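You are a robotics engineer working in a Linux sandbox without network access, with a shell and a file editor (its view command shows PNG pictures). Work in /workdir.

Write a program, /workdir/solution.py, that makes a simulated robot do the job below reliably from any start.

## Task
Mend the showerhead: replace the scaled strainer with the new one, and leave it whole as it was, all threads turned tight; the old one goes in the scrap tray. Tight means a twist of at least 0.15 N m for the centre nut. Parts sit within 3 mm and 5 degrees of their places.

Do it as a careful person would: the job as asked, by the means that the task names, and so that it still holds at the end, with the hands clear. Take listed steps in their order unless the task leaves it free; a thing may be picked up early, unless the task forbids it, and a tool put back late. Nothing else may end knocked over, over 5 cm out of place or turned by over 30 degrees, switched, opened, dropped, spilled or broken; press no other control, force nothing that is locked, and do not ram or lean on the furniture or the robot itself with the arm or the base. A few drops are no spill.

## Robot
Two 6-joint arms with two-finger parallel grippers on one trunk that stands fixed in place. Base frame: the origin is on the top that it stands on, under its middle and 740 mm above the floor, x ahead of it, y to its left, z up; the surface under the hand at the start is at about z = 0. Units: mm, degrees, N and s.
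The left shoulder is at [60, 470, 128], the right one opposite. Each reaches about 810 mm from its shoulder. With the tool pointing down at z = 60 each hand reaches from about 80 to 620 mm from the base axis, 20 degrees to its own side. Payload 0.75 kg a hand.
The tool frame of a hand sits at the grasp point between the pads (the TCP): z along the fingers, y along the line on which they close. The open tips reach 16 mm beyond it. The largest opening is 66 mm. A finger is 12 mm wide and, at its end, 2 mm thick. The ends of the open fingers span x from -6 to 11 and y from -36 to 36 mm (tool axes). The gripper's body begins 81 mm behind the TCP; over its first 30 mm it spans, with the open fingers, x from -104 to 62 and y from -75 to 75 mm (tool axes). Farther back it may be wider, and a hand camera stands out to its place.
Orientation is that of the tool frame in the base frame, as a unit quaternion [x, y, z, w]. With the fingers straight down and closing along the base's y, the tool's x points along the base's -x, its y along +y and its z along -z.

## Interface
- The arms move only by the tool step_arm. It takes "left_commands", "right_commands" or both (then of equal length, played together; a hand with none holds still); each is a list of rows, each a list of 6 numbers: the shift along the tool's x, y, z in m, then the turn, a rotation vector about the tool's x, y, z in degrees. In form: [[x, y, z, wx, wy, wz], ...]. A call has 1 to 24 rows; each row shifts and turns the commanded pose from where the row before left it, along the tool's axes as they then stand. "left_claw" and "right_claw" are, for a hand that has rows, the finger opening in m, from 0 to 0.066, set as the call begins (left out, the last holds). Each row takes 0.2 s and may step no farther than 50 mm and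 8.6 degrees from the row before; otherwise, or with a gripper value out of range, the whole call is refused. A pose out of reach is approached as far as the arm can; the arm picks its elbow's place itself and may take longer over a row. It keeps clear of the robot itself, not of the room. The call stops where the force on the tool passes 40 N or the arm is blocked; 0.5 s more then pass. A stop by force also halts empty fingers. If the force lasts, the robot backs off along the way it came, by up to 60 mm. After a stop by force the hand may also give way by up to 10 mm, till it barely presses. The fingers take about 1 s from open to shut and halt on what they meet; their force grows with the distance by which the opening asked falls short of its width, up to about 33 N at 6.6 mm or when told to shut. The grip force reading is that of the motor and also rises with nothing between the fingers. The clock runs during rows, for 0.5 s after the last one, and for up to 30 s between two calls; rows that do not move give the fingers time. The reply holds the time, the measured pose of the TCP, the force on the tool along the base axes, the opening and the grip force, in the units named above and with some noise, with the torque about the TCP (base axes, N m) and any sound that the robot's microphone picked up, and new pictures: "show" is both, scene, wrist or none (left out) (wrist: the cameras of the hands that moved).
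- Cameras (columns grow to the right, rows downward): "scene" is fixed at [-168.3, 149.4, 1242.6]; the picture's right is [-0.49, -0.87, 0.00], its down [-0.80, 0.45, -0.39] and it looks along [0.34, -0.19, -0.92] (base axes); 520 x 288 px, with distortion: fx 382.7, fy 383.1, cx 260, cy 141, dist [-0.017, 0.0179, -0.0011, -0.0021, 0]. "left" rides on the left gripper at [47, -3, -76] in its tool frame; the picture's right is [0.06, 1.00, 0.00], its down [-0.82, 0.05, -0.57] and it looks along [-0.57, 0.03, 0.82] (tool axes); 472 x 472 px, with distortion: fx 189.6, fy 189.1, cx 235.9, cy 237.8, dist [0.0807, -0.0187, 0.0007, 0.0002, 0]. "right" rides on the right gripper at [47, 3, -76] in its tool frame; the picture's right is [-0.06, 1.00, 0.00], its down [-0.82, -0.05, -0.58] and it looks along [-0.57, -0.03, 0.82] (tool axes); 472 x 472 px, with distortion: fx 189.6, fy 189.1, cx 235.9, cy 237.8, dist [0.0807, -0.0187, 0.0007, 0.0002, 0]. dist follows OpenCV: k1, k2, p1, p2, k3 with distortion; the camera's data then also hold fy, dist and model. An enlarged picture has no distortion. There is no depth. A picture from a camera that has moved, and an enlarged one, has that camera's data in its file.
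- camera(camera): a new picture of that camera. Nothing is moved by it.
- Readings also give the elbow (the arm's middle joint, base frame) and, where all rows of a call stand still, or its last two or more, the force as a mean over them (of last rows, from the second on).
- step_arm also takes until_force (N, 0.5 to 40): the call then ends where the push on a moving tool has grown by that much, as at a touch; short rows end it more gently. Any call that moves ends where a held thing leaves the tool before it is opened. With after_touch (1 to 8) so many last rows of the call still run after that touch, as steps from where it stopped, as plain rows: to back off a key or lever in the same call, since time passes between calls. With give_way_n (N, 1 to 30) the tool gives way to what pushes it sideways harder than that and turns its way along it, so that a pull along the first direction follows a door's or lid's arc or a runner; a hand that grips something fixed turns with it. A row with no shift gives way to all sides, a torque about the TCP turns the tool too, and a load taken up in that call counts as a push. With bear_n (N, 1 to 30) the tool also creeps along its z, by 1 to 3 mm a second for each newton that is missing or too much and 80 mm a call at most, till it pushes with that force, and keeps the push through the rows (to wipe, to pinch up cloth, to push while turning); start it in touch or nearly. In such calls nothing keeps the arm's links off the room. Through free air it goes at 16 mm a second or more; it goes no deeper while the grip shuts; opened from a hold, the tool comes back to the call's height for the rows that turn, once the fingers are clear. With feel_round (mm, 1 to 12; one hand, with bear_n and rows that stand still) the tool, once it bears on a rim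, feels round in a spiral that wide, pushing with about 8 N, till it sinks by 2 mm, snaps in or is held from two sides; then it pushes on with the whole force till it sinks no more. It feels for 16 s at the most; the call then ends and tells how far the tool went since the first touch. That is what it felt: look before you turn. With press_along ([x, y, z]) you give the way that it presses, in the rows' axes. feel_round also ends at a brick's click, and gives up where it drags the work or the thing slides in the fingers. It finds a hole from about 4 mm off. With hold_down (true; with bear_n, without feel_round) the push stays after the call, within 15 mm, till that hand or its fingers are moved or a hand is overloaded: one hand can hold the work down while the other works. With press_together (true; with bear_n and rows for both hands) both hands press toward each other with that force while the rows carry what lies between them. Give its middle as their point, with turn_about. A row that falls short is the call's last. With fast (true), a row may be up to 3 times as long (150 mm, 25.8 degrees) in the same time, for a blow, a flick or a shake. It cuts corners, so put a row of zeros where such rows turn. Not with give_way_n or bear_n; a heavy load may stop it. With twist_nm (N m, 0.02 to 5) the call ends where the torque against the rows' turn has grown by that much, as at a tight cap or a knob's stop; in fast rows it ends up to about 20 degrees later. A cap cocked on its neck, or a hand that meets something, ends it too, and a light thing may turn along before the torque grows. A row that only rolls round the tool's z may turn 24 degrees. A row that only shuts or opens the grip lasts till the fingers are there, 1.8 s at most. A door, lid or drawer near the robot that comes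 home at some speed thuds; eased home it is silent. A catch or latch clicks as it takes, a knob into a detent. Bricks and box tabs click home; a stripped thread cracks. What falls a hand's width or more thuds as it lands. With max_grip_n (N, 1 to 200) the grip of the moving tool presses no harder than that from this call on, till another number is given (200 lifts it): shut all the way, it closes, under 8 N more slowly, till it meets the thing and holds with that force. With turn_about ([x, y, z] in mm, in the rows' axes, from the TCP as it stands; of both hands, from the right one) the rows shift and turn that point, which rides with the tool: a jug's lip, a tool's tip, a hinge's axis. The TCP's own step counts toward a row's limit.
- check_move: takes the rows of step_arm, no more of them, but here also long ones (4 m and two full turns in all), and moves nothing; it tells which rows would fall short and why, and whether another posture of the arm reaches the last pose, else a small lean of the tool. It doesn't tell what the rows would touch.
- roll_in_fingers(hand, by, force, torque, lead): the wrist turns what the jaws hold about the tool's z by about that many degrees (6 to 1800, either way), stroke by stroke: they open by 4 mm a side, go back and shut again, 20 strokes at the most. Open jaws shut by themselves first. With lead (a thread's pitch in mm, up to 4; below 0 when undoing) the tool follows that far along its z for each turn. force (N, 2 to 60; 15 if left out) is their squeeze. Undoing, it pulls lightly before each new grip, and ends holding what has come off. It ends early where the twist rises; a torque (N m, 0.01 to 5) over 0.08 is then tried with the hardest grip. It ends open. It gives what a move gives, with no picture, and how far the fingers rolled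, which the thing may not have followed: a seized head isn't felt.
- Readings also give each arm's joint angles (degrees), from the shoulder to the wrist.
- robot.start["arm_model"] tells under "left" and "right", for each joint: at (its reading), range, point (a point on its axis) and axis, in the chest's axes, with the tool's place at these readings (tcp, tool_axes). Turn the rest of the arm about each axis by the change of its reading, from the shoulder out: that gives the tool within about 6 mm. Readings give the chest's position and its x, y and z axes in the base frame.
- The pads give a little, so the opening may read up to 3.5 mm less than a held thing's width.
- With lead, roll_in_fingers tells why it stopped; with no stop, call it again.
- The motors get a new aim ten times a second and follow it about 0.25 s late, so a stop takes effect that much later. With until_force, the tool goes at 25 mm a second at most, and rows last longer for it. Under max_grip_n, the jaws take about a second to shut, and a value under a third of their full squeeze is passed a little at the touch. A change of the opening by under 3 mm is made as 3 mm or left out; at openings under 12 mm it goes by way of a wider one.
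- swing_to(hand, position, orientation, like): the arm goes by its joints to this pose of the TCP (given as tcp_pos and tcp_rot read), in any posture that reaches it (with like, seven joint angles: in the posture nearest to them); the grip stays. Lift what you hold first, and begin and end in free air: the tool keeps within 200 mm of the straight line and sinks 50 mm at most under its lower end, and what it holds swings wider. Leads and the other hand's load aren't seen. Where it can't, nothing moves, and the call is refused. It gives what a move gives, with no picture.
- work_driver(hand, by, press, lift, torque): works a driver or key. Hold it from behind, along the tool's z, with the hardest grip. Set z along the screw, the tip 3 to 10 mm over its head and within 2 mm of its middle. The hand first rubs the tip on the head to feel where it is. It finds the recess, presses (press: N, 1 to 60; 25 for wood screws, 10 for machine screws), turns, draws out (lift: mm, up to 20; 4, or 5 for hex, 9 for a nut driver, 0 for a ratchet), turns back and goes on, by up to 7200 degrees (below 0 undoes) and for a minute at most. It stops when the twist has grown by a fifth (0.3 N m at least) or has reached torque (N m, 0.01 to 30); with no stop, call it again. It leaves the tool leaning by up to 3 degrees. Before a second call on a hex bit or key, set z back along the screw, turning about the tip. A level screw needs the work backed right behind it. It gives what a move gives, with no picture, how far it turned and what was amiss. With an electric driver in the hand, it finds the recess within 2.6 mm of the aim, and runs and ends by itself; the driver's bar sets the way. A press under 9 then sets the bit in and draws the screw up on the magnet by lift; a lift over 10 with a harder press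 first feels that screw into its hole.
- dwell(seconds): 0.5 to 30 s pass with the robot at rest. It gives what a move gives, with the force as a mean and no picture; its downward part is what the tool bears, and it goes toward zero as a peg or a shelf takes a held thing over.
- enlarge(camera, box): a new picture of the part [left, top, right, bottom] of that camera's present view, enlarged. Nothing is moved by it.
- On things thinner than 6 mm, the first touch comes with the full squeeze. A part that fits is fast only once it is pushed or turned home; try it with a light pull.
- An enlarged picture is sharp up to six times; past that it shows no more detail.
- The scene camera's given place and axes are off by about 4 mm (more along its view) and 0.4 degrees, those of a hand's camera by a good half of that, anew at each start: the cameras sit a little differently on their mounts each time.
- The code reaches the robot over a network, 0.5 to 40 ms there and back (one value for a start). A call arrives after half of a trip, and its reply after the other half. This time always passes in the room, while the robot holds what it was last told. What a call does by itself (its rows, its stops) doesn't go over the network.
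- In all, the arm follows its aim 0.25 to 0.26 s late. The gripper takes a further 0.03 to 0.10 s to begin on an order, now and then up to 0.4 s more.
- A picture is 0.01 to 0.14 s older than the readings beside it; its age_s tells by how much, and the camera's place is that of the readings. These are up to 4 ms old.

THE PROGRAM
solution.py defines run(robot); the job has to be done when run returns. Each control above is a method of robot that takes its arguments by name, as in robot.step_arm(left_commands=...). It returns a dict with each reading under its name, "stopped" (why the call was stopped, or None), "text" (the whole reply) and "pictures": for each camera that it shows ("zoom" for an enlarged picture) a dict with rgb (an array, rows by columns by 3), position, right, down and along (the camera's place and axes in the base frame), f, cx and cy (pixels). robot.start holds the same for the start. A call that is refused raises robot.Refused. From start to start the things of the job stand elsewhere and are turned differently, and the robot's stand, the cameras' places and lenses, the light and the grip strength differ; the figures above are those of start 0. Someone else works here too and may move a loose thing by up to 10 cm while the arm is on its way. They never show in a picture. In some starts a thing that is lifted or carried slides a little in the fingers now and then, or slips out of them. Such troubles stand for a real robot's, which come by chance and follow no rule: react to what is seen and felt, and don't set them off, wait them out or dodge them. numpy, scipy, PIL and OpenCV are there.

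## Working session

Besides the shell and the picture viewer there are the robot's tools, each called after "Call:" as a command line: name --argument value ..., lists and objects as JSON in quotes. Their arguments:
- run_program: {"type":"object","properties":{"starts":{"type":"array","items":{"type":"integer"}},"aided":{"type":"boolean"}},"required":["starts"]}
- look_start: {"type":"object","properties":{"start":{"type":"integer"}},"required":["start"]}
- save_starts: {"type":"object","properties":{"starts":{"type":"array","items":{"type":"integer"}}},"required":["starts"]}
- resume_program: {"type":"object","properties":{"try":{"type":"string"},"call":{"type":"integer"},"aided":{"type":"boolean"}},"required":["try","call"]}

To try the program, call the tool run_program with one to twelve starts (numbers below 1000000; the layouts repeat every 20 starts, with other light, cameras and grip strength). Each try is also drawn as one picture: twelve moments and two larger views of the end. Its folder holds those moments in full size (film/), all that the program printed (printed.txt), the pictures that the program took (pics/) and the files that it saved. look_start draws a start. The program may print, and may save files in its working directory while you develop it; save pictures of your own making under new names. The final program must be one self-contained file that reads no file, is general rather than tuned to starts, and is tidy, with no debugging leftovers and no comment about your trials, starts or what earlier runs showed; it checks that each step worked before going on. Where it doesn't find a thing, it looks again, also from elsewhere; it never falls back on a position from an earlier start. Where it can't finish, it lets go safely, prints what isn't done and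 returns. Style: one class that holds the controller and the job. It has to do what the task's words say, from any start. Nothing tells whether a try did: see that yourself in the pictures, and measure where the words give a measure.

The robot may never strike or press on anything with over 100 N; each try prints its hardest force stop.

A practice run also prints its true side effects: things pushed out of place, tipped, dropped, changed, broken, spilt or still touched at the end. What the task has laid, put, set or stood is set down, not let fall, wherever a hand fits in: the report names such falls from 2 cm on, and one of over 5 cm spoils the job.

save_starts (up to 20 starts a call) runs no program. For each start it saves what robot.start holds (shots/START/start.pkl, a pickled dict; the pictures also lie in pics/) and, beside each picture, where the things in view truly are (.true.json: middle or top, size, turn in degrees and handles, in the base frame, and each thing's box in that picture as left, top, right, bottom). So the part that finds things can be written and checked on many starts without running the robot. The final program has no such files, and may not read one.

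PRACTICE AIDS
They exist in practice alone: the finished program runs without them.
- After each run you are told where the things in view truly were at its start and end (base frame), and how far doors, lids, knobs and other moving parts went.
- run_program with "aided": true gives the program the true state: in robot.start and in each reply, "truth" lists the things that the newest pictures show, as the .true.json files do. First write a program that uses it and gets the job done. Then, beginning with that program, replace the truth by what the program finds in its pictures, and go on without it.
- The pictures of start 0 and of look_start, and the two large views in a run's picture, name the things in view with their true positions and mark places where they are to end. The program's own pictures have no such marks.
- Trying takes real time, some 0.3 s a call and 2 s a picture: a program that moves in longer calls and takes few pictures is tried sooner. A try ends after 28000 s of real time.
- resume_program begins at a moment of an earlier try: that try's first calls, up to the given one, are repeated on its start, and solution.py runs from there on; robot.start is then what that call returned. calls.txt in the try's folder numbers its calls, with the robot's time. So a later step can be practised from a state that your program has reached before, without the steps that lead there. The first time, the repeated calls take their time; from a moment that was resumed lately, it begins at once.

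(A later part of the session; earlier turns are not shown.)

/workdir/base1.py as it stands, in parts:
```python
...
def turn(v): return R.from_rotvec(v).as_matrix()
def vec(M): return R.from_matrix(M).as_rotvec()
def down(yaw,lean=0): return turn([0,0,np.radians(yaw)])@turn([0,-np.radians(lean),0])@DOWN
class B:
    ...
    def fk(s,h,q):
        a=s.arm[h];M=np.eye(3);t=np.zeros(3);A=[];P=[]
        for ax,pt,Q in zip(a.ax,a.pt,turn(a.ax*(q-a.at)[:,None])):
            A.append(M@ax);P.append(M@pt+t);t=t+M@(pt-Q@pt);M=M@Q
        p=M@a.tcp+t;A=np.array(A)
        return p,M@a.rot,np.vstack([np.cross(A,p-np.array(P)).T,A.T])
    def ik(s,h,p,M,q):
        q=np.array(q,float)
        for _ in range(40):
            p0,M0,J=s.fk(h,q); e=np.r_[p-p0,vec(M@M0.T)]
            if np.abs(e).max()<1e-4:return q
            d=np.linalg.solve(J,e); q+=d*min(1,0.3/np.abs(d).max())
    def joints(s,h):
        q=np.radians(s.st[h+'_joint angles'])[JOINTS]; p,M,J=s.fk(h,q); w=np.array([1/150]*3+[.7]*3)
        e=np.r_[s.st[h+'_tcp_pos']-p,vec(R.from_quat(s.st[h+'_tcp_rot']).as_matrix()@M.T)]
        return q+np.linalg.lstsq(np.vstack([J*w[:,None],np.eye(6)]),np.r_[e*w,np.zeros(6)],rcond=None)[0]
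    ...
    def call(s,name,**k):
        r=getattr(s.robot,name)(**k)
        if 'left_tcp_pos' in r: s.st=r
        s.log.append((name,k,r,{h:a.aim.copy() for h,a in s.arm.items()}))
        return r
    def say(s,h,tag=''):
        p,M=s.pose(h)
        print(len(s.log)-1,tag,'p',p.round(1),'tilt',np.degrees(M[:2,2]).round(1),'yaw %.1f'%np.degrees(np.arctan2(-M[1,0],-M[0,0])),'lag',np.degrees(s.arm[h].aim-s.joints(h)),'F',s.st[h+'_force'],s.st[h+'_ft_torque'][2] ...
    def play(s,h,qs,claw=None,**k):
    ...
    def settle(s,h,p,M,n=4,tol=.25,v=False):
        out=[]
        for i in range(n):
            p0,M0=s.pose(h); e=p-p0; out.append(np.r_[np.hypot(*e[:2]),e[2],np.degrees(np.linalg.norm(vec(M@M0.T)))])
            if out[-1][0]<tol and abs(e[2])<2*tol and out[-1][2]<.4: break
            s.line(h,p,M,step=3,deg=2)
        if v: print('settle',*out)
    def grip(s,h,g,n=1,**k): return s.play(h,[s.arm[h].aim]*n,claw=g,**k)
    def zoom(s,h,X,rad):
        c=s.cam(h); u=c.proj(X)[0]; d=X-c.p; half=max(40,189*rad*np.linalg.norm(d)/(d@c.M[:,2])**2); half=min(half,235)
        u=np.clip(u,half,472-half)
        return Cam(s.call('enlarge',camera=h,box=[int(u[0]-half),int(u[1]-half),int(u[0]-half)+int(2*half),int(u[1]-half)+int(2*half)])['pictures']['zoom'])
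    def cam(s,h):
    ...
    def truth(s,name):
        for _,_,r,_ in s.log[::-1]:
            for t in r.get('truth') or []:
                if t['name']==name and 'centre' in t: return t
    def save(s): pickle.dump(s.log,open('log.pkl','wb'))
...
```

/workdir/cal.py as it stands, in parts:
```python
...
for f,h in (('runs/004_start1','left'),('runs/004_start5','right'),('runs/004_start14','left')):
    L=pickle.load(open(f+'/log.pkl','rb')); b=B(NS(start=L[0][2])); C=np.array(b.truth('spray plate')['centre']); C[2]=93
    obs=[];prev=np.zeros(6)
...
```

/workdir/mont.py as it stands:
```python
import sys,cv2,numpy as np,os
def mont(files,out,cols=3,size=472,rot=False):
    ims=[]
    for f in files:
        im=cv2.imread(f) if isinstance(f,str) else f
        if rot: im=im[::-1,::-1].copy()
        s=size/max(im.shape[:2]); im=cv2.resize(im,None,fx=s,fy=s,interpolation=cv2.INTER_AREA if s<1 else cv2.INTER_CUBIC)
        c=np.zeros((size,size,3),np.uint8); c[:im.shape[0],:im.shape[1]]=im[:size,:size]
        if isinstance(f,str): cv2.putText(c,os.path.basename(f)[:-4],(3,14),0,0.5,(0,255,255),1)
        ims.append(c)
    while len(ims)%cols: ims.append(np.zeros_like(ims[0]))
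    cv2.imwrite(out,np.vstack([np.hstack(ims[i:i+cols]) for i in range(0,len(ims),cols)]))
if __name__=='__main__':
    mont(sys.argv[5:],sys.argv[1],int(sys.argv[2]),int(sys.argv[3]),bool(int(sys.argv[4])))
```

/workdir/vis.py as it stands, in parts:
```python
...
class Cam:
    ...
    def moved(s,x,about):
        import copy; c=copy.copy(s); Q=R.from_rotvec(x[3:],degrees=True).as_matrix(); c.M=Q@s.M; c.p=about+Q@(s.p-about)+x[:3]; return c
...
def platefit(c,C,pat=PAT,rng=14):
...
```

View /workdir/pics/m.png

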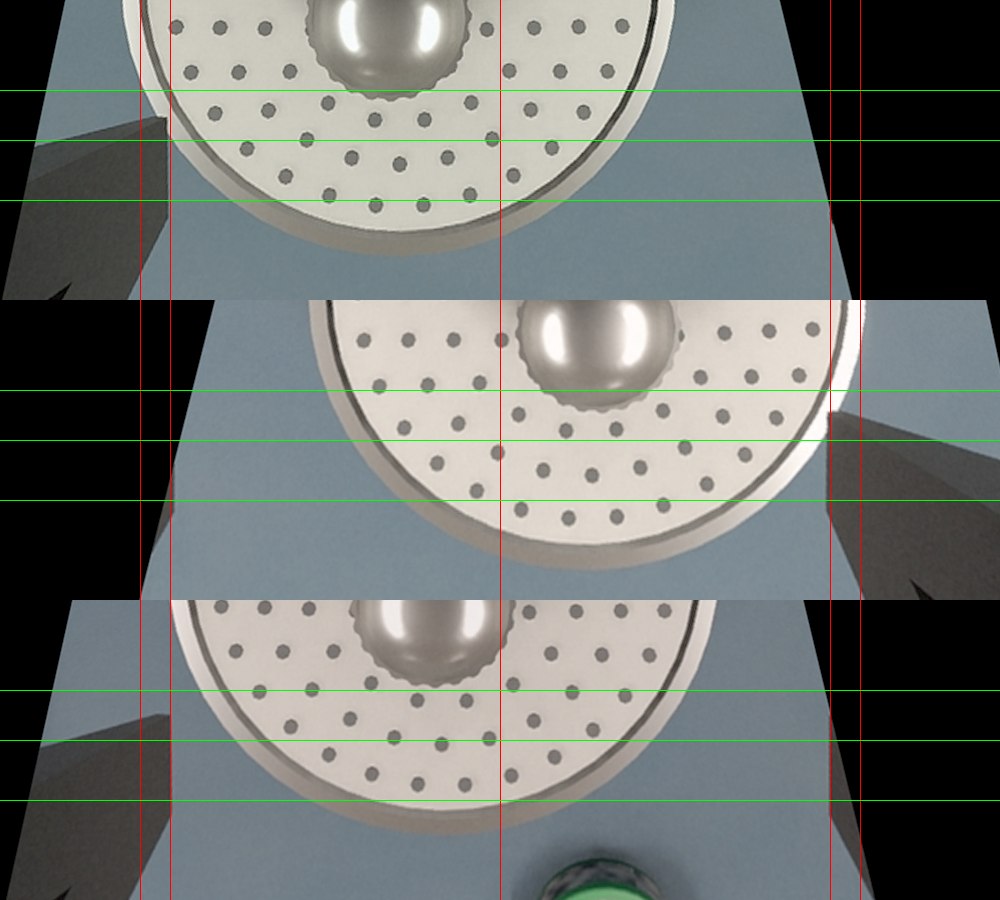

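```bash
cd /workdir
cat > base2.py <<'E'
class B2(B):
    def __init__(s,robot):
        super().__init__(robot)
        for a in s.arm.values(): a.off=np.zeros(6); a.mount=np.zeros(6); a.obs=[]
    def pose(s,h): return s.fk(h,s.joints(h)+s.arm[h].off)[:2]
    def line(s,h,p,M,**k):
        a=s.arm[h]; q=s.ik(h,np.array(p,float),M,s.joints(h))
        return super().line(h,*s.fk(h,q-a.off)[:2],**k)
    def fix(s,h,c):
        a=s.arm[h]; q=s.joints(h); p,M,_=s.fk(h,q); P,Q,_=s.fk(h,q+a.off); c.q=q; c.cp=M.T@(c.p-p); c.cM=M.T@c.M
        c.p=P+Q@(c.cp+a.mount[:3]); c.M=Q@turn(np.radians(a.mount[3:]))@c.cM; s.log[-1][3]['cam']=(c.p,c.M,P,Q); return c
    def zoom(s,h,X,rad): return s.fix(h,super().zoom(h,X,rad))
    def calib(s,h,views):
        a=s.arm[h]
        for d,yaw in views:
            s.line(h,s.H+d,down(yaw)); c=s.zoom(h,s.H,65); x,m,e=platefit(c,s.H,rng=25); t=c.moved(x,s.H); print('view',x,m,e)
            if m>40 and e<.3: a.obs.append((c.q,c.cp,c.cM,t.p-s.H,t.M))
        def res(x):
            o=[]
            for q,cp,cM,tp,tM in a.obs:
                p,M,_=s.fk(h,q+np.radians(x[:6])); P=p+M@(cp+x[6:9]); D=M@turn(np.radians(x[9:12]))@cM@tM.T
                o.append(np.r_[(P-D@tp-s.H-x[12:15])/.25,(np.degrees(vec(D))-[0,0,x[15]])/.06])
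            return np.r_[np.ravel(o),x/np.array([.4,.3,.3,2,2,2,3,3,4,.3,.3,.3,30,30,.3,10])]
        x=least_squares(res,np.zeros(16)).x; print('cal',x); a.off=np.radians(x[:6]); a.mount=x[6:12]; s.H=s.H+x[12:15]
    def spy(s,o,X,rad=50): s.zoom(o,X,rad)
def setup(b):
    H=np.array(b.truth('spray plate')['centre']); H[2]=93; b.H=H
    h='left' if H[1]>0 else 'right'; o='right' if h=='left' else 'left'; g=1 if h=='left' else -1
    b.line(o,H+[0,-g*300,140],down(g*90)); b.line(o,H+[0,-g*270,5],down(g*90,35))
    b.calib(h,(((-60,g*140,70),-g*70),((0,g*15,110),0),((0,0,55),0),((0,0,55),-g*140),((0,0,55),-g*60)))
    return h,o,g,b.H*[1,1,0]
def run(robot):
    import contextlib
    b=B2(robot)
    with open('out.txt','w') as f, contextlib.redirect_stdout(f):
        try: job(b)
        finally: b.save()
Z=np.array([0,0,1.])
E
cat > show.py <<'E'
import sys,pickle,glob,cv2
from mont import mont
d=sorted(glob.glob('runs/*'+sys.argv[1]))[-1]; L=pickle.load(open(d+'/log.pkl','rb')); cols=int(sys.argv[2]); size=int(sys.argv[3]); sel=sys.argv[4:]
ims=[]
for i,e in enumerate(L):
    if sel and not any((int(x.split(':')[0])<=i<=int(x.split(':')[-1])) for x in sel): continue
    for k,p in (e[2].get('pictures') or {}).items():
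        im=p['rgb']
        if im.ndim==1: im=cv2.imdecode(im,1)
        im=im[::-1,::-1,::-1].copy() if im.shape[0]==im.shape[1] else im[:,:,::-1].copy()
        cv2.putText(im,str(i),(3,26),0,1,(0,255,255),2); ims.append(im)
print(d,len(ims)); mont(ims,'pics/m.png',cols,size)
E
cat vis.py base1.py base2.py > solution.py; cat >> solution.py <<'E'
def job(b):
    h,o,g,H=setup(b); M=down(-g*60)
    b.line(h,H+Z*145,M,claw=45); b.settle(h,H+Z*140,M,n=2)
    b.line(h,H+Z*122,M,step=3); b.settle(h,H+Z*122,M,n=5,tol=.5); b.say(h); b.spy(o,H+Z*110); b.zoom(h,H+Z*110,50)
    b.grip(h,0,n=2,max_grip_n=25); b.say(h,'grip'); b.spy(o,H+Z*110); b.zoom(h,H+Z*110,50)
    for i in range(8):
        r=b.call('roll_in_fingers',hand=h,by=-360,force=25,lead=-1,torque=0.6); b.arm[h].aim=b.joints(h); b.say(h,'roll'); print(r['time'],r['text'].split('time:')[0]); b.spy(o,H+Z*110); print(b.truth('centre nut'),b.truth('spray plate')['yaw'])
        if r[h+'_finger_gap']<30: break
    p,M=b.pose(h); b.line(h,p+Z*25,M,step=3); b.say(h); b.spy(o,H+Z*110); b.zoom(h,H+Z*110,60)
E
```

```text
(no output)
```

Call:
run_program --starts '[0]' --aided true

```text
start 0: the program ran to its end; ended at 77 s after 32 calls; force stops 0; side effects: wj rose nut is still touched; picture: runs/007_start0/film.png
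truly, at the start (base frame, mm): new strainer middle [292.0, 85.0, 18.0], turned 152.0 degrees; spray plate middle [265.0, -40.0, 97.0], turned -90.0 degrees; centre nut middle [265.0, -40.0, 112.0], turned -90.0 degrees; scrap tray top [345.0, -240.0, 15.0], turned -90.0 degrees; scrap tray middle [345.0, -240.0, 24.0], turned -90.0 degrees; showerhead middle [265.0, -40.0, 63.0], turned -90.0 degrees; showerhead leaflet middle [539.0, -29.0, 133.0], turned -90.0 degrees; showerhead work board middle [275.0, -40.0, 6.0], turned -90.0 degrees
truly, at the end (base frame, mm): new strainer middle [292.0, 85.0, 18.0], turned 152.0 degrees; spray plate middle [261.0, -42.0, 108.0], turned -90.0 degrees; centre nut middle [261.0, -42.0, 124.0], turned 44.0 degrees; showerhead middle [262.0, -42.0, 74.0], turned -91.0 degrees; showerhead work board middle [275.0, -40.0, 6.0], turned -90.0 degrees; scrap tray middle [345.0, -240.0, 24.0], turned -90.0 degrees; showerhead leaflet middle [539.0, -29.0, 133.0], turned -90.0 degrees
```

```bash
cd /workdir; cat runs/007*/out.txt; python3 show.py _start0 4 360 15:99
```

```text
view [ 6.49 -7.08 -1.99 -0.97  1.02 -2.44] 71 0.07248210847546199
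view [ 1.95 -6.81  1.12 -1.09  1.   -2.05] 80 0.06068443261092801
view [ 2.64 -5.66  1.76 -1.2   0.99 -2.22] 77 0.08533548217210703
view [-0.16 -5.62  1.58 -0.83  1.22 -2.25] 78 0.0908257165443791
view [ 1.28 -4.39  1.41 -0.95  1.01 -2.07] 77 0.06537190096760512
cal [-0.01 -0.08 -0.1   0.65  1.62  2.1  -1.06  0.85 -0.09  0.12 -0.15  0.04 -6.53  1.26 -0.    0.01]
22  p [258.5 -39.1 120.4] tilt [ 0. -0.] yaw 60.0 lag [ 0.01 -0.59  0.21  0.25  0.04  0.25] F [0.9, 0.4, -4.1] 0.06 gap 45.1 0.0  
25 grip p [258.4 -38.9 120.4] tilt [-0.1  0. ] yaw 60.1 lag [ 0.03 -0.59  0.22  0.15  0.06  0.33] F [0.0, -2.2, 1.0] 0.06 gap 24.8 22.2  {'left_mean force': [0.1, -0.59, 5.57], 'right_mean force': [1.15, 1.94, -0.66]}
28 roll p [259.6 -36.  120.2] tilt [0.9 0.5] yaw -121.2 lag [0. 0. 0. 0. 0. 0.] F [-1.4, -4.9, 0.6] -0.04 gap 25.7 22.0 the arm has no room for the strokes {'fingers rolled': -164.0, 'strokes': 5}
74.5 
{'name': 'centre nut', 'centre': [265.0, -40.0, 113.0], 'size': [27.0, 27.0, 17.0], 'yaw': 55.0, 'tilt': 0, 'foot_top_z': [104.0, 121.0]} -90.0
30  p [255.7 -38.1 135.7] tilt [ 0.4 -1.1] yaw -120.7 lag [-0.22 -1.1  -0.5   0.25 -0.11 -0.25] F [-5.8, -15.9, -23.2] 0.04 gap 24.8 19.8  
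runs/007_start0 7
```

View /workdir/pics/m.png

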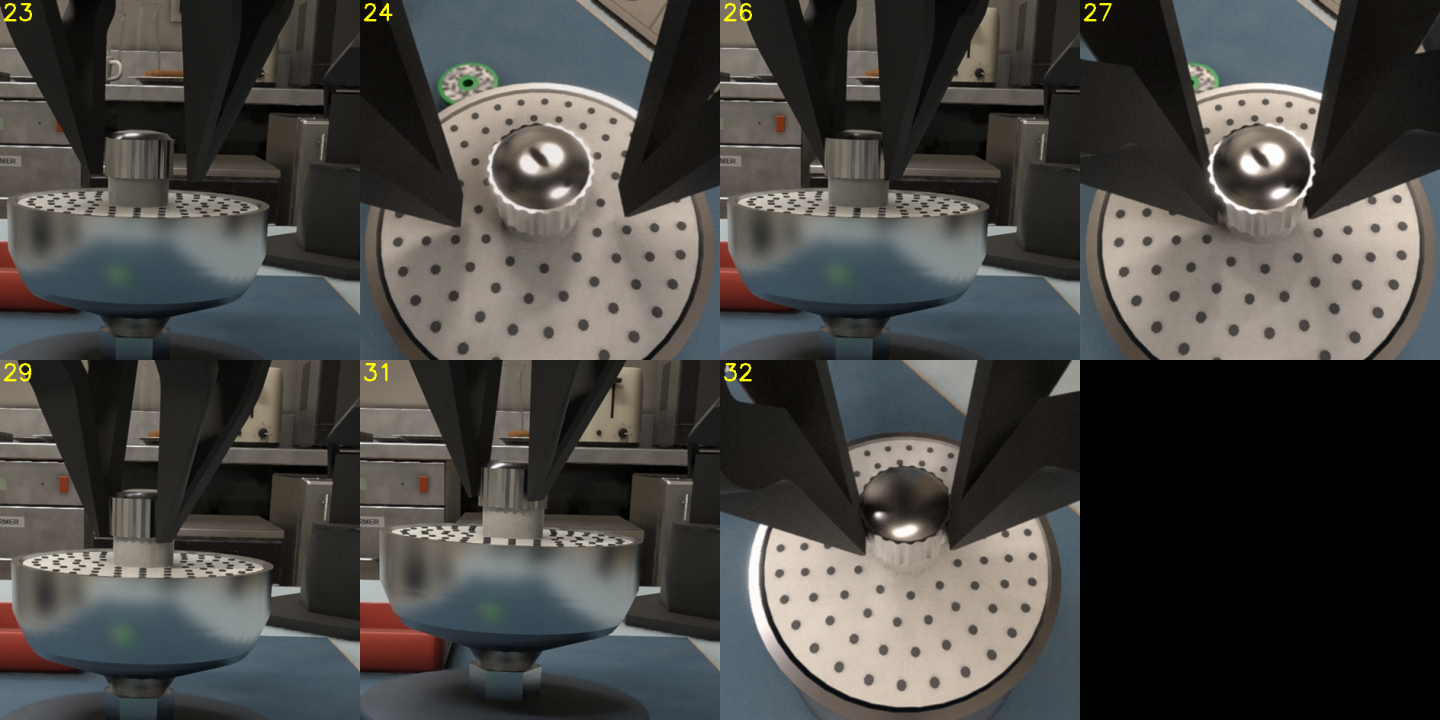

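```bash
cd /workdir
cat >> base2.py <<'E'
def stroke(b,h,deg,rise=0,per=20,**k):
    a=b.arm[h]; n=int(np.ceil(abs(deg)/per)); sg=1 if h=='left' else -1; q0=a.aim.copy(); J=b.fk(h,q0)[2]
    d=np.zeros(6); d[5]=sg*np.radians(deg); d[1]=rise/J[2,1]
    return b.play(h,[q0+d*(i+1)/n for i in range(n)],**k)
def tr(b,*names):
    for n in names:
        t=b.truth(n); print('    ',n,t and (t['centre'],t['size'],t['yaw'],t['tilt'],t['foot_top_z']))
E
cat vis.py base1.py base2.py > solution.py; cat >> solution.py <<'E'
def job(b):
    h,o,g,H=setup(b); M=down(-g*60-90); a=b.arm[h]
    b.line(h,H+Z*145,M,claw=42); z=122
    for i in range(24):
        b.line(h,H+Z*z,M,step=3); b.settle(h,H+Z*z,M,n=3,tol=.7); b.say(h)
        b.grip(h,0,n=2,max_grip_n=25); b.say(h,'grip')
        stroke(b,h,180); b.say(h,'turned'); b.spy(o,H+Z*110,30); tr(b,'centre nut','spray plate')
        p,M1=b.pose(h); b.line(h,p+Z*6,M1,step=2,free=False); b.say(h,'pull'); rise=b.pose(h)[0][2]-p[2]; print('RISE',rise)
        if rise>4.5: break
        a0=b.joints(h); b.play(h,[a0]); b.grip(h,42); stroke(b,h,-180,per=23.9); z=b.truth('centre nut')['foot_top_z'][1]+1
    b.spy(o,H+Z*110,30)
    p,M=b.pose(h); b.line(h,p+Z*15,M,step=3); b.say(h); b.spy(o,H+Z*110,30); b.zoom(h,H+Z*110,60);  tr(b,'centre nut','spray plate')
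E
```

```text
(no output)
```

Call:
run_program --starts '[0]' --aided true

```text
start 0: the program ran to its end; ended at 167 s after 127 calls; force stops 0; side effects: none; picture: runs/008_start0/film.png
truly, at the start (base frame, mm): new strainer middle [292.0, 85.0, 18.0], turned 152.0 degrees; spray plate middle [265.0, -40.0, 97.0], turned -90.0 degrees; centre nut middle [265.0, -40.0, 112.0], turned -90.0 degrees; scrap tray top [345.0, -240.0, 15.0], turned -90.0 degrees; scrap tray middle [345.0, -240.0, 24.0], turned -90.0 degrees; showerhead middle [265.0, -40.0, 63.0], turned -90.0 degrees; showerhead leaflet middle [539.0, -29.0, 133.0], turned -90.0 degrees; showerhead work board middle [275.0, -40.0, 6.0], turned -90.0 degrees
truly, at the end (base frame, mm): new strainer middle [292.0, 85.0, 18.0], turned 152.0 degrees; spray plate middle [271.0, -43.0, 97.0], turned -86.0 degrees; centre nut middle [270.0, -44.0, 117.0], turned -164.0 degrees; scrap tray top [345.0, -240.0, 15.0], turned -90.0 degrees; showerhead middle [270.0, -44.0, 63.0], turned -86.0 degrees; showerhead work board middle [275.0, -40.0, 6.0], turned -90.0 degrees; scrap tray middle [345.0, -240.0, 24.0], turned -90.0 degrees; showerhead leaflet middle [539.0, -29.0, 133.0], turned -90.0 degrees
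```

```bash
cd /workdir; sed "s/{'left_mean.*//" runs/008*/out.txt | tail -n +7 | head -70; python3 show.py _start0 5 290 15:999
```

```text
17  p [258.8 -38.6 122.6] tilt [ 0.1 -0.2] yaw -29.8 lag [ 0.04 -1.1  -0.3  -0.08 -0.04 -0.11] F [0.8, -0.5, -6.1] -0.04 gap 42.0 0.0  
18 grip p [259.5 -38.6 122.8] tilt [ 0.4 -0.2] yaw -29.6 lag [ 0.01 -1.1  -0.27  0.18  0.02  0.  ] F [5.6, 12.4, 0.0] 0.04 gap 25.2 22.6  
19 turned p [258.8 -38.2 123.4] tilt [ 0.3 -0.1] yaw 150.0 lag [-0.05 -1.06 -0.22  0.13 -0.03 -0.39] F [-1.6, -3.3, -6.6] -0.06 gap 24.5 20.5  
     centre nut ([265.0, -40.0, 113.0], [27.0, 27.0, 17.0], 83.0, 0, [104.0, 121.0])
     spray plate ([265.0, -40.0, 97.0], [96.0, 93.0, 14.0], -90.0, 0, [90.0, 104.0])
21 pull p [258.6 -40.5 124.9] tilt [ 0.2 -0.8] yaw 150.3 lag [-0.   -1.32 -1.02  0.22  0.28  0.15] F [-6.4, -14.2, -16.0] -0.01 gap 24.7 20.9  
RISE 1.5397432473389188
28  p [260.4 -39.8 121.6] tilt [-0.  -0.2] yaw -30.0 lag [ 0.04 -1.1   0.22 -0.15  0.09 -0.01] F [3.6, 9.5, -2.6] -0.06 gap 41.7 0.1  
29 grip p [259.8 -41.8 121.8] tilt [-0.2 -0.8] yaw -30.0 lag [ 0.02 -1.08  0.22 -0.03 -0.51 -0.02] F [-2.0, -3.1, -1.0] 0.0 gap 24.3 21.5  
30 turned p [256.6 -39.7 122. ] tilt [-0.4 -0.3] yaw 149.8 lag [-0.27 -0.93  0.02 -0.36 -0.09 -0.5 ] F [-1.8, 3.5, 1.0] 0.01 gap 24.3 21.9  
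     centre nut ([265.0, -43.0, 113.0], [27.0, 27.0, 17.0], -98.0, 0, [105.0, 122.0])
     spray plate ([265.0, -43.0, 97.0], [96.0, 93.0, 14.0], -91.0, 0, [90.0, 104.0])
32 pull p [256.9 -42.5 122.7] tilt [-0.6 -0.9] yaw 149.8 lag [ 0.12 -1.3  -1.21  0.12  0.46  0.13] F [-5.2, -12.4, -17.8] -0.03 gap 24.5 22.2  
RISE 0.7129517258466365
37  p [258.8 -37.8 122.2] tilt [0.1 0.2] yaw -30.1 lag [ 0.22 -0.26  0.39 -0.25  0.07  0.13] F [3.6, 5.0, 0.3] 0.02 gap 42.3 0.0  
38 grip p [256.4 -40.2 121.1] tilt [-0.2 -0.6] yaw -29.9 lag [ 0.04 -0.22  0.1  -0.15 -0.47  0.18] F [-4.0, -9.1, -2.3] 0.02 gap 24.3 22.6  
39 turned p [261.4 -42.5 121.3] tilt [ 0.5 -0.5] yaw 149.0 lag [ 0.43  0.02 -0.25  0.56 -0.02 -0.73] F [3.0, -0.8, -0.7] 0.02 gap 24.3 22.3  
     centre nut ([266.0, -43.0, 114.0], [27.0, 27.0, 17.0], 81.0, 0, [106.0, 123.0])
     spray plate ([266.0, -43.0, 97.0], [96.0, 93.0, 14.0], -91.0, 0, [90.0, 105.0])
41 pull p [262.2 -43.  123.7] tilt [ 0.7 -0.7] yaw 149.0 lag [ 0.03 -1.3  -0.88  0.24  0.69 -0.1 ] F [-1.6, -4.4, -17.1] -0.05 gap 24.3 22.4  
RISE 2.377451767700421
46  p [258.5 -37.9 123.2] tilt [-0.1  0.2] yaw -30.0 lag [-0.15  1.1  -0.5   0.04  0.25  0.25] F [-3.7, -8.1, -0.3] 0.0 gap 42.3 0.0  
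47 grip p [257.7 -39.  123. ] tilt [-0.3 -0.1] yaw -30.3 lag [-0.18  1.07 -0.5   0.01 -0.13 -0.03] F [-2.5, -3.3, 3.9] -0.04 gap 24.3 22.5  
48 turned p [263.9 -43.  122.2] tilt [-0.2 -0.8] yaw 148.2 lag [ 0.5   0.85 -0.3   0.54 -0.64 -1.01] F [-6.3, -22.0, 0.2] 0.0 gap 24.3 22.5  
     centre nut ([267.0, -43.0, 115.0], [27.0, 27.0, 17.0], -101.0, 0, [106.0, 123.0])
     spray plate ([267.0, -43.0, 97.0], [96.0, 93.0, 14.0], -92.0, 0, [90.0, 104.0])
50 pull p [263.5 -43.7 124.5] tilt [-0.3 -1.1] yaw 148.1 lag [-0.   -1.28 -0.93 -0.    0.58 -0.08] F [-4.2, -8.0, -15.8] 0.01 gap 24.5 23.4  
RISE 2.319464073632247
56  p [259.  -38.8 124.1] tilt [ 0.2 -0.1] yaw -30.0 lag [-0.19 -1.06 -0.5  -0.05  0.25 -0.25] F [1.9, 4.9, -3.8] -0.01 gap 42.3 0.1  
57 grip p [258.6 -39.9 125.4] tilt [ 0.1 -0.2] yaw -30.0 lag [-0.17 -0.89 -0.52 -0.08 -0.05 -0.24] F [0.6, 0.0, 0.3] -0.01 gap 24.5 22.5  
58 turned p [263.1 -39.9 126.8] tilt [0.5 0.3] yaw 149.0 lag [ 0.23 -0.79 -0.41  0.23  0.35 -0.84] F [0.4, -3.2, -4.7] -0.08 gap 24.5 23.2  
     centre nut ([267.0, -41.0, 116.0], [27.0, 27.0, 17.0], 79.0, 1, [107.0, 124.0])
     spray plate ([268.0, -40.0, 98.0], [96.0, 93.0, 14.0], -86.0, 1, [90.0, 106.0])
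60 pull p [263.1 -41.  127.7] tilt [ 0.4 -0. ] yaw 148.9 lag [ 0.06 -1.31 -1.16 -0.02  0.78 -0.07] F [-5.1, -10.6, -24.1] 0.04 gap 24.7 22.7  
RISE 0.8356295036297183
65  p [258.5 -38.3 123.7] tilt [0.2 0. ] yaw -29.8 lag [-0.22  1.1   0.05 -0.09  0.25 -0.13] F [-0.2, -0.3, 2.5] -0.04 gap 41.7 0.0  
66 grip p [258.5 -39.6 122.5] tilt [ 0.1 -0.2] yaw -29.8 lag [-0.15  1.1  -0.2  -0.08  0.23 -0.11] F [-1.0, -1.8, 1.9] -0.06 gap 24.3 22.0  
67 turned p [264.2 -43.2 122.9] tilt [ 0.3 -0.7] yaw 149.0 lag [ 0.46  1.01  0.03  0.44 -0.27 -0.8 ] F [-2.8, -10.1, 1.1] -0.06 gap 24.3 21.7  
     centre nut ([268.0, -44.0, 115.0], [27.0, 27.0, 17.0], -100.0, 0, [107.0, 124.0])
     spray plate ([268.0, -44.0, 97.0], [96.0, 93.0, 14.0], -86.0, 0, [90.0, 104.0])
69 pull p [264.2 -43.7 125.7] tilt [-0.  -0.9] yaw 149.3 lag [ 0.11 -1.33 -0.74 -0.18  0.4   0.42] F [-3.3, -8.3, -19.9] 0.01 gap 24.7 22.8  
RISE 2.8743514693250916
76  p [257.2 -37.3 124.2] tilt [-0.1  0.1] yaw -30.1 lag [ 0.08 -1.1  -0.5   0.05  0.25 -0.02] F [0.3, -0.2, -5.7] -0.03 gap 42.3 0.0  
77 grip p [255.4 -38.1 124.9] tilt [-0.5 -0.2] yaw -30.2 lag [-0.   -1.09 -0.37 -0.14 -0.32 -0.13] F [-0.3, -0.2, -2.0] 0.03 gap 23.6 22.7  
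78 turned p [266.2 -41.8 128.1] tilt [0.7 0.1] yaw 148.1 lag [ 0.96 -0.7  -0.38  0.89  0.05 -1.03] F [10.1, 5.1, -6.0] -0.04 gap 23.6 23.2  
     centre nut ([266.0, -40.0, 118.0], [27.0, 27.0, 17.0], 74.0, 3, [109.0, 127.0])
     spray plate ([267.0, -40.0, 99.0], [96.0, 93.0, 14.0], -83.0, 3, [90.0, 109.0])
80 pull p [267.  -45.9 129.1] tilt [ 0.3 -0.8] yaw 147.8 lag [ 0.3  -1.29 -1.16 -0.01  0.11 -0.09] F [-3.1, -12.5, -19.1] 0.03 gap 23.1 21.0  
RISE 1.010109889590268
87  p [258.4 -37.  126.5] tilt [-0.   0.3] yaw -29.9 lag [-0.22  0.56 -0.21 -0.25  0.21 -0.12] F [-3.8, -7.4, -4.1] -0.03 gap 42.0 0.1  
88 grip p [257.  -39.6 126.7] tilt [-0.5 -0.4] yaw -29.9 lag [-0.21  0.56 -0.18 -0.34 -0.67 -0.12] F [-9.5, -18.3, -1.3] -0.04 gap 24.8 22.3  
89 turned p [263.3 -42.1 126.5] tilt [ 0.2 -0.6] yaw 149.4 lag [ 0.31  0.56 -0.2   0.46 -0.49 -0.43] F [3.7, 0.7, 4.0] -0.04 gap 24.5 21.0  
     centre nut ([268.0, -43.0, 117.0], [27.0, 27.0, 17.0], -99.0, 1, [108.0, 126.0])
     spray plate ([268.0, -43.0, 98.0], [96.0, 93.0, 14.0], -88.0, 1, [90.0, 106.0])
91 pull p [263.3 -44.2 128.1] tilt [ 0.1 -1.2] yaw 149.9 lag [ 0.06 -1.29 -1.06  0.1   0.39  0.44] F [-5.0, -9.9, -22.2] -0.01 gap 24.7 22.3  
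RISE 1.5646097716163183
97  p [258.2 -38.  125.9] tilt [ 0.1 -0. ] yaw -30.1 lag [ 0.13 -0.84  0.5   0.25  0.24  0.09] F [5.9, 12.8, -0.3] 0.0 gap 41.7 0.2  
98 grip p [256.1 -39.7 125.8] tilt [-0.3 -0.3] yaw -30.1 lag [ 0.1  -0.62  0.11 -0.03  0.03  0.07] F [1.9, 2.9, 0.2] -0.02 gap 24.5 22.4  
99 turned p [264.8 -45.5 127.1] tilt [ 0.6 -0.6] yaw 148.2 lag [ 0.92 -0.25 -0.23  1.07  0.03 -1.01] F [10.3, 4.5, -0.5] -0.04 gap 24.3 22.8  
     centre nut ([266.0, -45.0, 118.0], [27.0, 27.0, 17.0], 79.0, 1, [109.0, 126.0])
     spray plate ([267.0, -44.0, 98.0], [96.0, 93.0, 14.0], -88.0, 1, [90.0, 105.0])
101 pull p [265.7 -46.1 129.3] tilt [ 0.5 -0.8] yaw 148.2 lag [ 0.11 -1.28 -0.95  0.03  0.76 -0.  ] F [1.6, 2.2, -13.0] -0.04 gap 24.5 23.4  
RISE 2.198623614526923
108  p [257.8 -38.5 124. ] tilt [-0.3 -0.3] yaw -30.2 lag [-0.18 -1.1  -0.3   0.14  0.02  0.05] F [5.5, 11.8, -0.3] 0.01 gap 42.5 0.2  
109 grip p [256.4 -39.5 124.9] tilt [-0.7 -0.5] yaw -30.3 lag [-0.15 -0.99 -0.32 -0.18 -0.39 -0.03] F [-1.3, -1.8, -0.7] 0.0 gap 24.5 22.9  
110 turned p [265.4 -43.7 127.5] tilt [ 0.2 -0.4] yaw 148.2 lag [ 0.7  -0.64 -0.37  0.72 -0.29 -0.81] F [3.7, -4.3, -8.4] -0.04 gap 24.3 22.5  
     centre nut ([267.0, -42.0, 119.0], [27.0, 27.0, 17.0], -104.0, 2, [110.0, 128.0])
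     spray plate ([267.0, -42.0, 99.0], [96.0, 93.0, 14.0], -85.0, 2, [90.0, 107.0])
112 pull p [265.8 -44.9 127.9] tilt [ 0.1 -0.7] yaw 148.1 lag [ 0.1  -1.31 -1.24  0.03  0.9  -0.07] F [-0.9, -4.7, -18.6] -0.02 gap 24.5 22.8  
RISE 0.4330029980368124
runs/008_start0 14
```

View /workdir/pics/m.png

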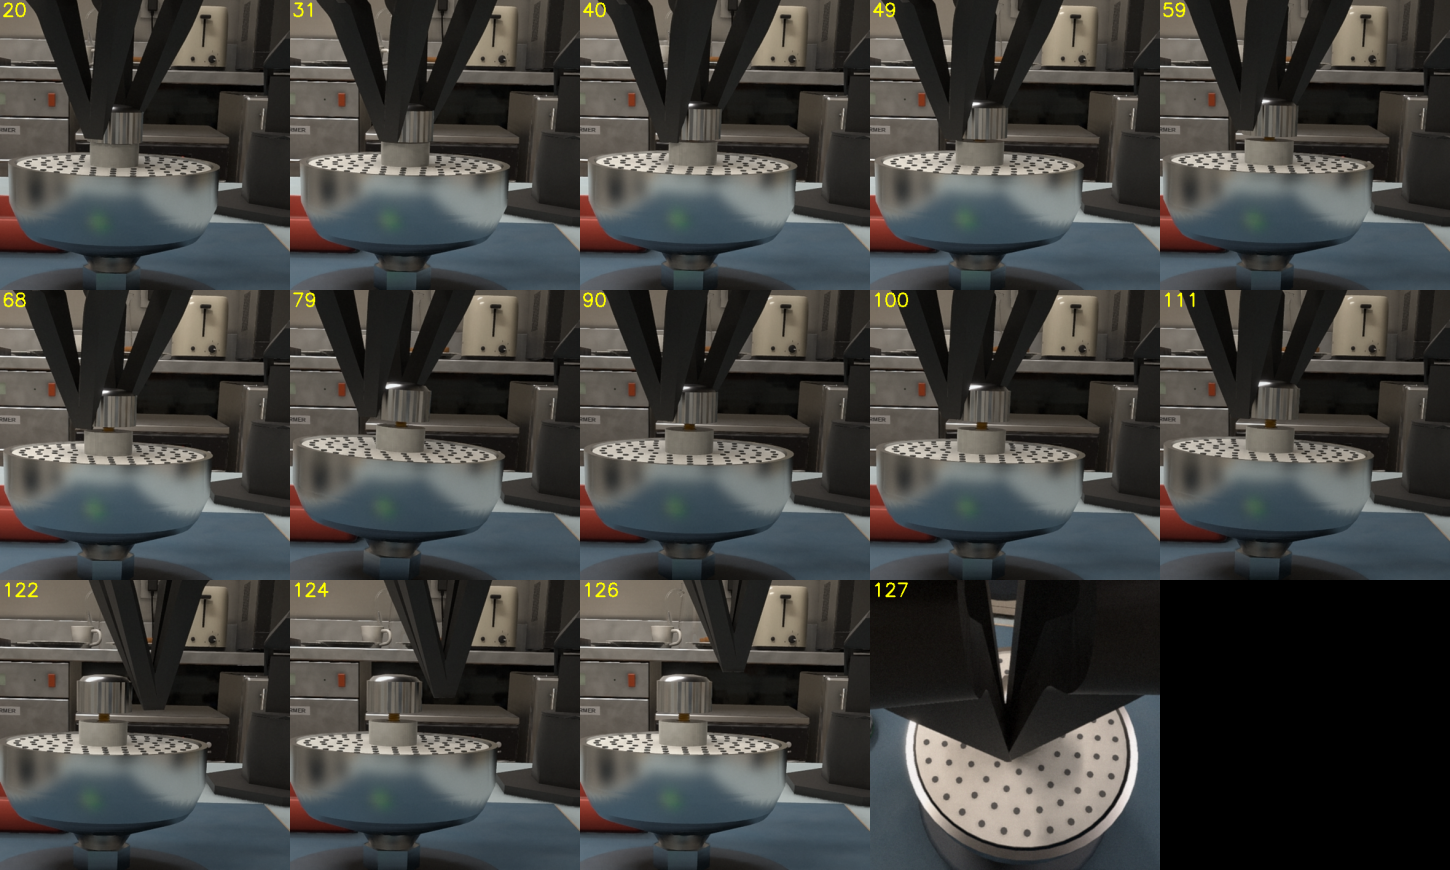

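```bash
cd /workdir
cat > lag.py <<'E'
import pickle,sys
from vis import *
from base1 import *
for f,h in (('runs/004_start1','left'),('runs/004_start5','right'),('runs/004_start14','left'),('runs/003_start0','right')):
    L=pickle.load(open(f+'/log.pkl','rb')); b=B(NS(start=L[0][2])); p,M=b.pose(h); q0=b.joints(h); D=[]
    for n,k,r,a in L[1:150]:
        if n!='step_arm' or h+'_commands' not in k: continue
        for row in k[h+'_commands']: p=p+M@row[:3]*1000; M=M@turn(np.radians(row[3:]))
        b.st=r; q=b.joints(h); qc=b.ik(h,p,M,q)
        if qc is not None: D.append(np.degrees([qc-q,q-q0]))
        q0=q
    D=np.array(D); print(f)
    for j in range(6):
        s=''
        for part in np.array_split(D,2):
            for sg in (1,-1):
                v=part[(part[:,1,j]*sg>.12)&(abs(part[:,1,j])<4),0,j]; s+='  %+d: %5.2f±%.2f (%2d)'%(sg,np.median(v) if len(v) else 0,v.std() if len(v) else 0,len(v))
            s+=' |'
        print(j,s)
E
python3 lag.py
```

```text
runs/004_start1
0   +1:  0.03±3.20 (18)  -1: -0.16±1.76 (10) |  +1: -3.29±5.81 (15)  -1: -3.61±5.12 (14) |
1   +1: -11.96±7.70 (14)  -1: -13.44±9.40 (17) |  +1: -21.60±3.17 (15)  -1: -24.30±2.69 (19) |
2   +1:  0.56±14.16 (24)  -1:  0.20±14.16 (21) |  +1: 39.71±5.02 (26)  -1: 39.12±7.36 (23) |
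3   +1:  0.43±3.10 (17)  -1:  0.20±3.09 (27) |  +1:  5.94±3.69 (13)  -1:  6.00±2.91 (16) |
4   +1: -0.33±8.29 (19)  -1: -0.35±8.77 (28) |  +1: -22.73±4.80 (21)  -1: -22.72±3.63 (24) |
5   +1:  0.22±29.67 (15)  -1: -0.02±6.29 (14) |  +1: 12.68±5.93 (15)  -1: 12.45±5.22 (14) |
runs/004_start5
0   +1: -0.12±5.37 (23)  -1: -0.18±4.16 ( 8) |  +1: -6.96±4.82 (14)  -1: -7.41±4.52 (17) |
1   +1: -2.27±3.69 (14)  -1: -1.64±8.94 (24) |  +1: -15.76±3.64 (17)  -1: -18.83±3.31 (17) |
2   +1:  0.46±19.53 (25)  -1:  0.15±17.53 (12) |  +1: 41.46±3.06 (18)  -1: 40.55±3.20 (14) |
3   +1:  5.45±7.67 (17)  -1:  0.24±8.04 (28) |  +1: 10.36±5.44 (12)  -1: 10.57±4.84 (13) |
4   +1: -0.06±17.59 (13)  -1: -0.30±18.95 (32) |  +1: -35.64±0.62 (26)  -1: -35.79±0.65 (22) |
5   +1: -0.05±6.95 (16)  -1: -0.24±6.23 (15) |  +1:  2.64±6.88 (19)  -1:  2.25±7.15 (19) |
runs/004_start14
0   +1: -0.49±8.77 (17)  -1: -14.46±8.07 ( 4) |  +1: -10.80±6.12 (15)  -1: -10.67±5.81 (14) |
1   +1: -0.36±2.72 ( 5)  -1: -2.90±10.95 (14) |  +1: -14.83±9.99 (13)  -1: -17.53±10.21 (15) |
2   +1:  0.61±13.46 (31)  -1:  5.19±6.39 (16) |  +1: 26.31±8.55 (25)  -1: 26.16±7.88 (24) |
3   +1:  0.37±4.32 (17)  -1:  0.36±5.79 (26) |  +1:  7.47±5.03 (22)  -1:  7.22±3.30 (19) |
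4   +1: -0.29±5.67 (15)  -1: -0.54±9.79 (32) |  +1: -15.92±4.20 (21)  -1: -16.16±3.92 (24) |
5   +1: -0.03±39.45 (13)  -1: -25.45±44.26 (11) |  +1: -23.79±8.44 (12)  -1: -23.96±6.96 (14) |
runs/003_start0
0   +1:  0.05±0.08 (14)  -1: -0.27±0.06 (14) |  +1:  0.21±0.06 (13)  -1: -0.26±0.06 (12) |
1   +1:  0.38±0.16 ( 9)  -1: -1.79±0.05 ( 8) |  +1:  0.40±0.06 ( 6)  -1: -1.63±0.25 ( 8) |
2   +1:  0.51±0.20 (23)  -1: -0.29±0.16 (22) |  +1:  0.43±0.29 (20)  -1: -0.32±0.18 (20) |
3   +1:  0.00±0.00 ( 0)  -1:  0.30±0.00 ( 1) |  +1:  0.47±0.12 (17)  -1:  0.07±0.14 (16) |
4   +1:  0.14±0.11 (16)  -1: -0.25±0.13 (20) |  +1:  0.08±0.18 (24)  -1: -0.28±0.21 (24) |
5   +1:  0.17±0.09 (12)  -1: -0.21±0.06 (13) |  +1:  0.13±0.16 (21)  -1: -0.46±0.10 (20) |
```

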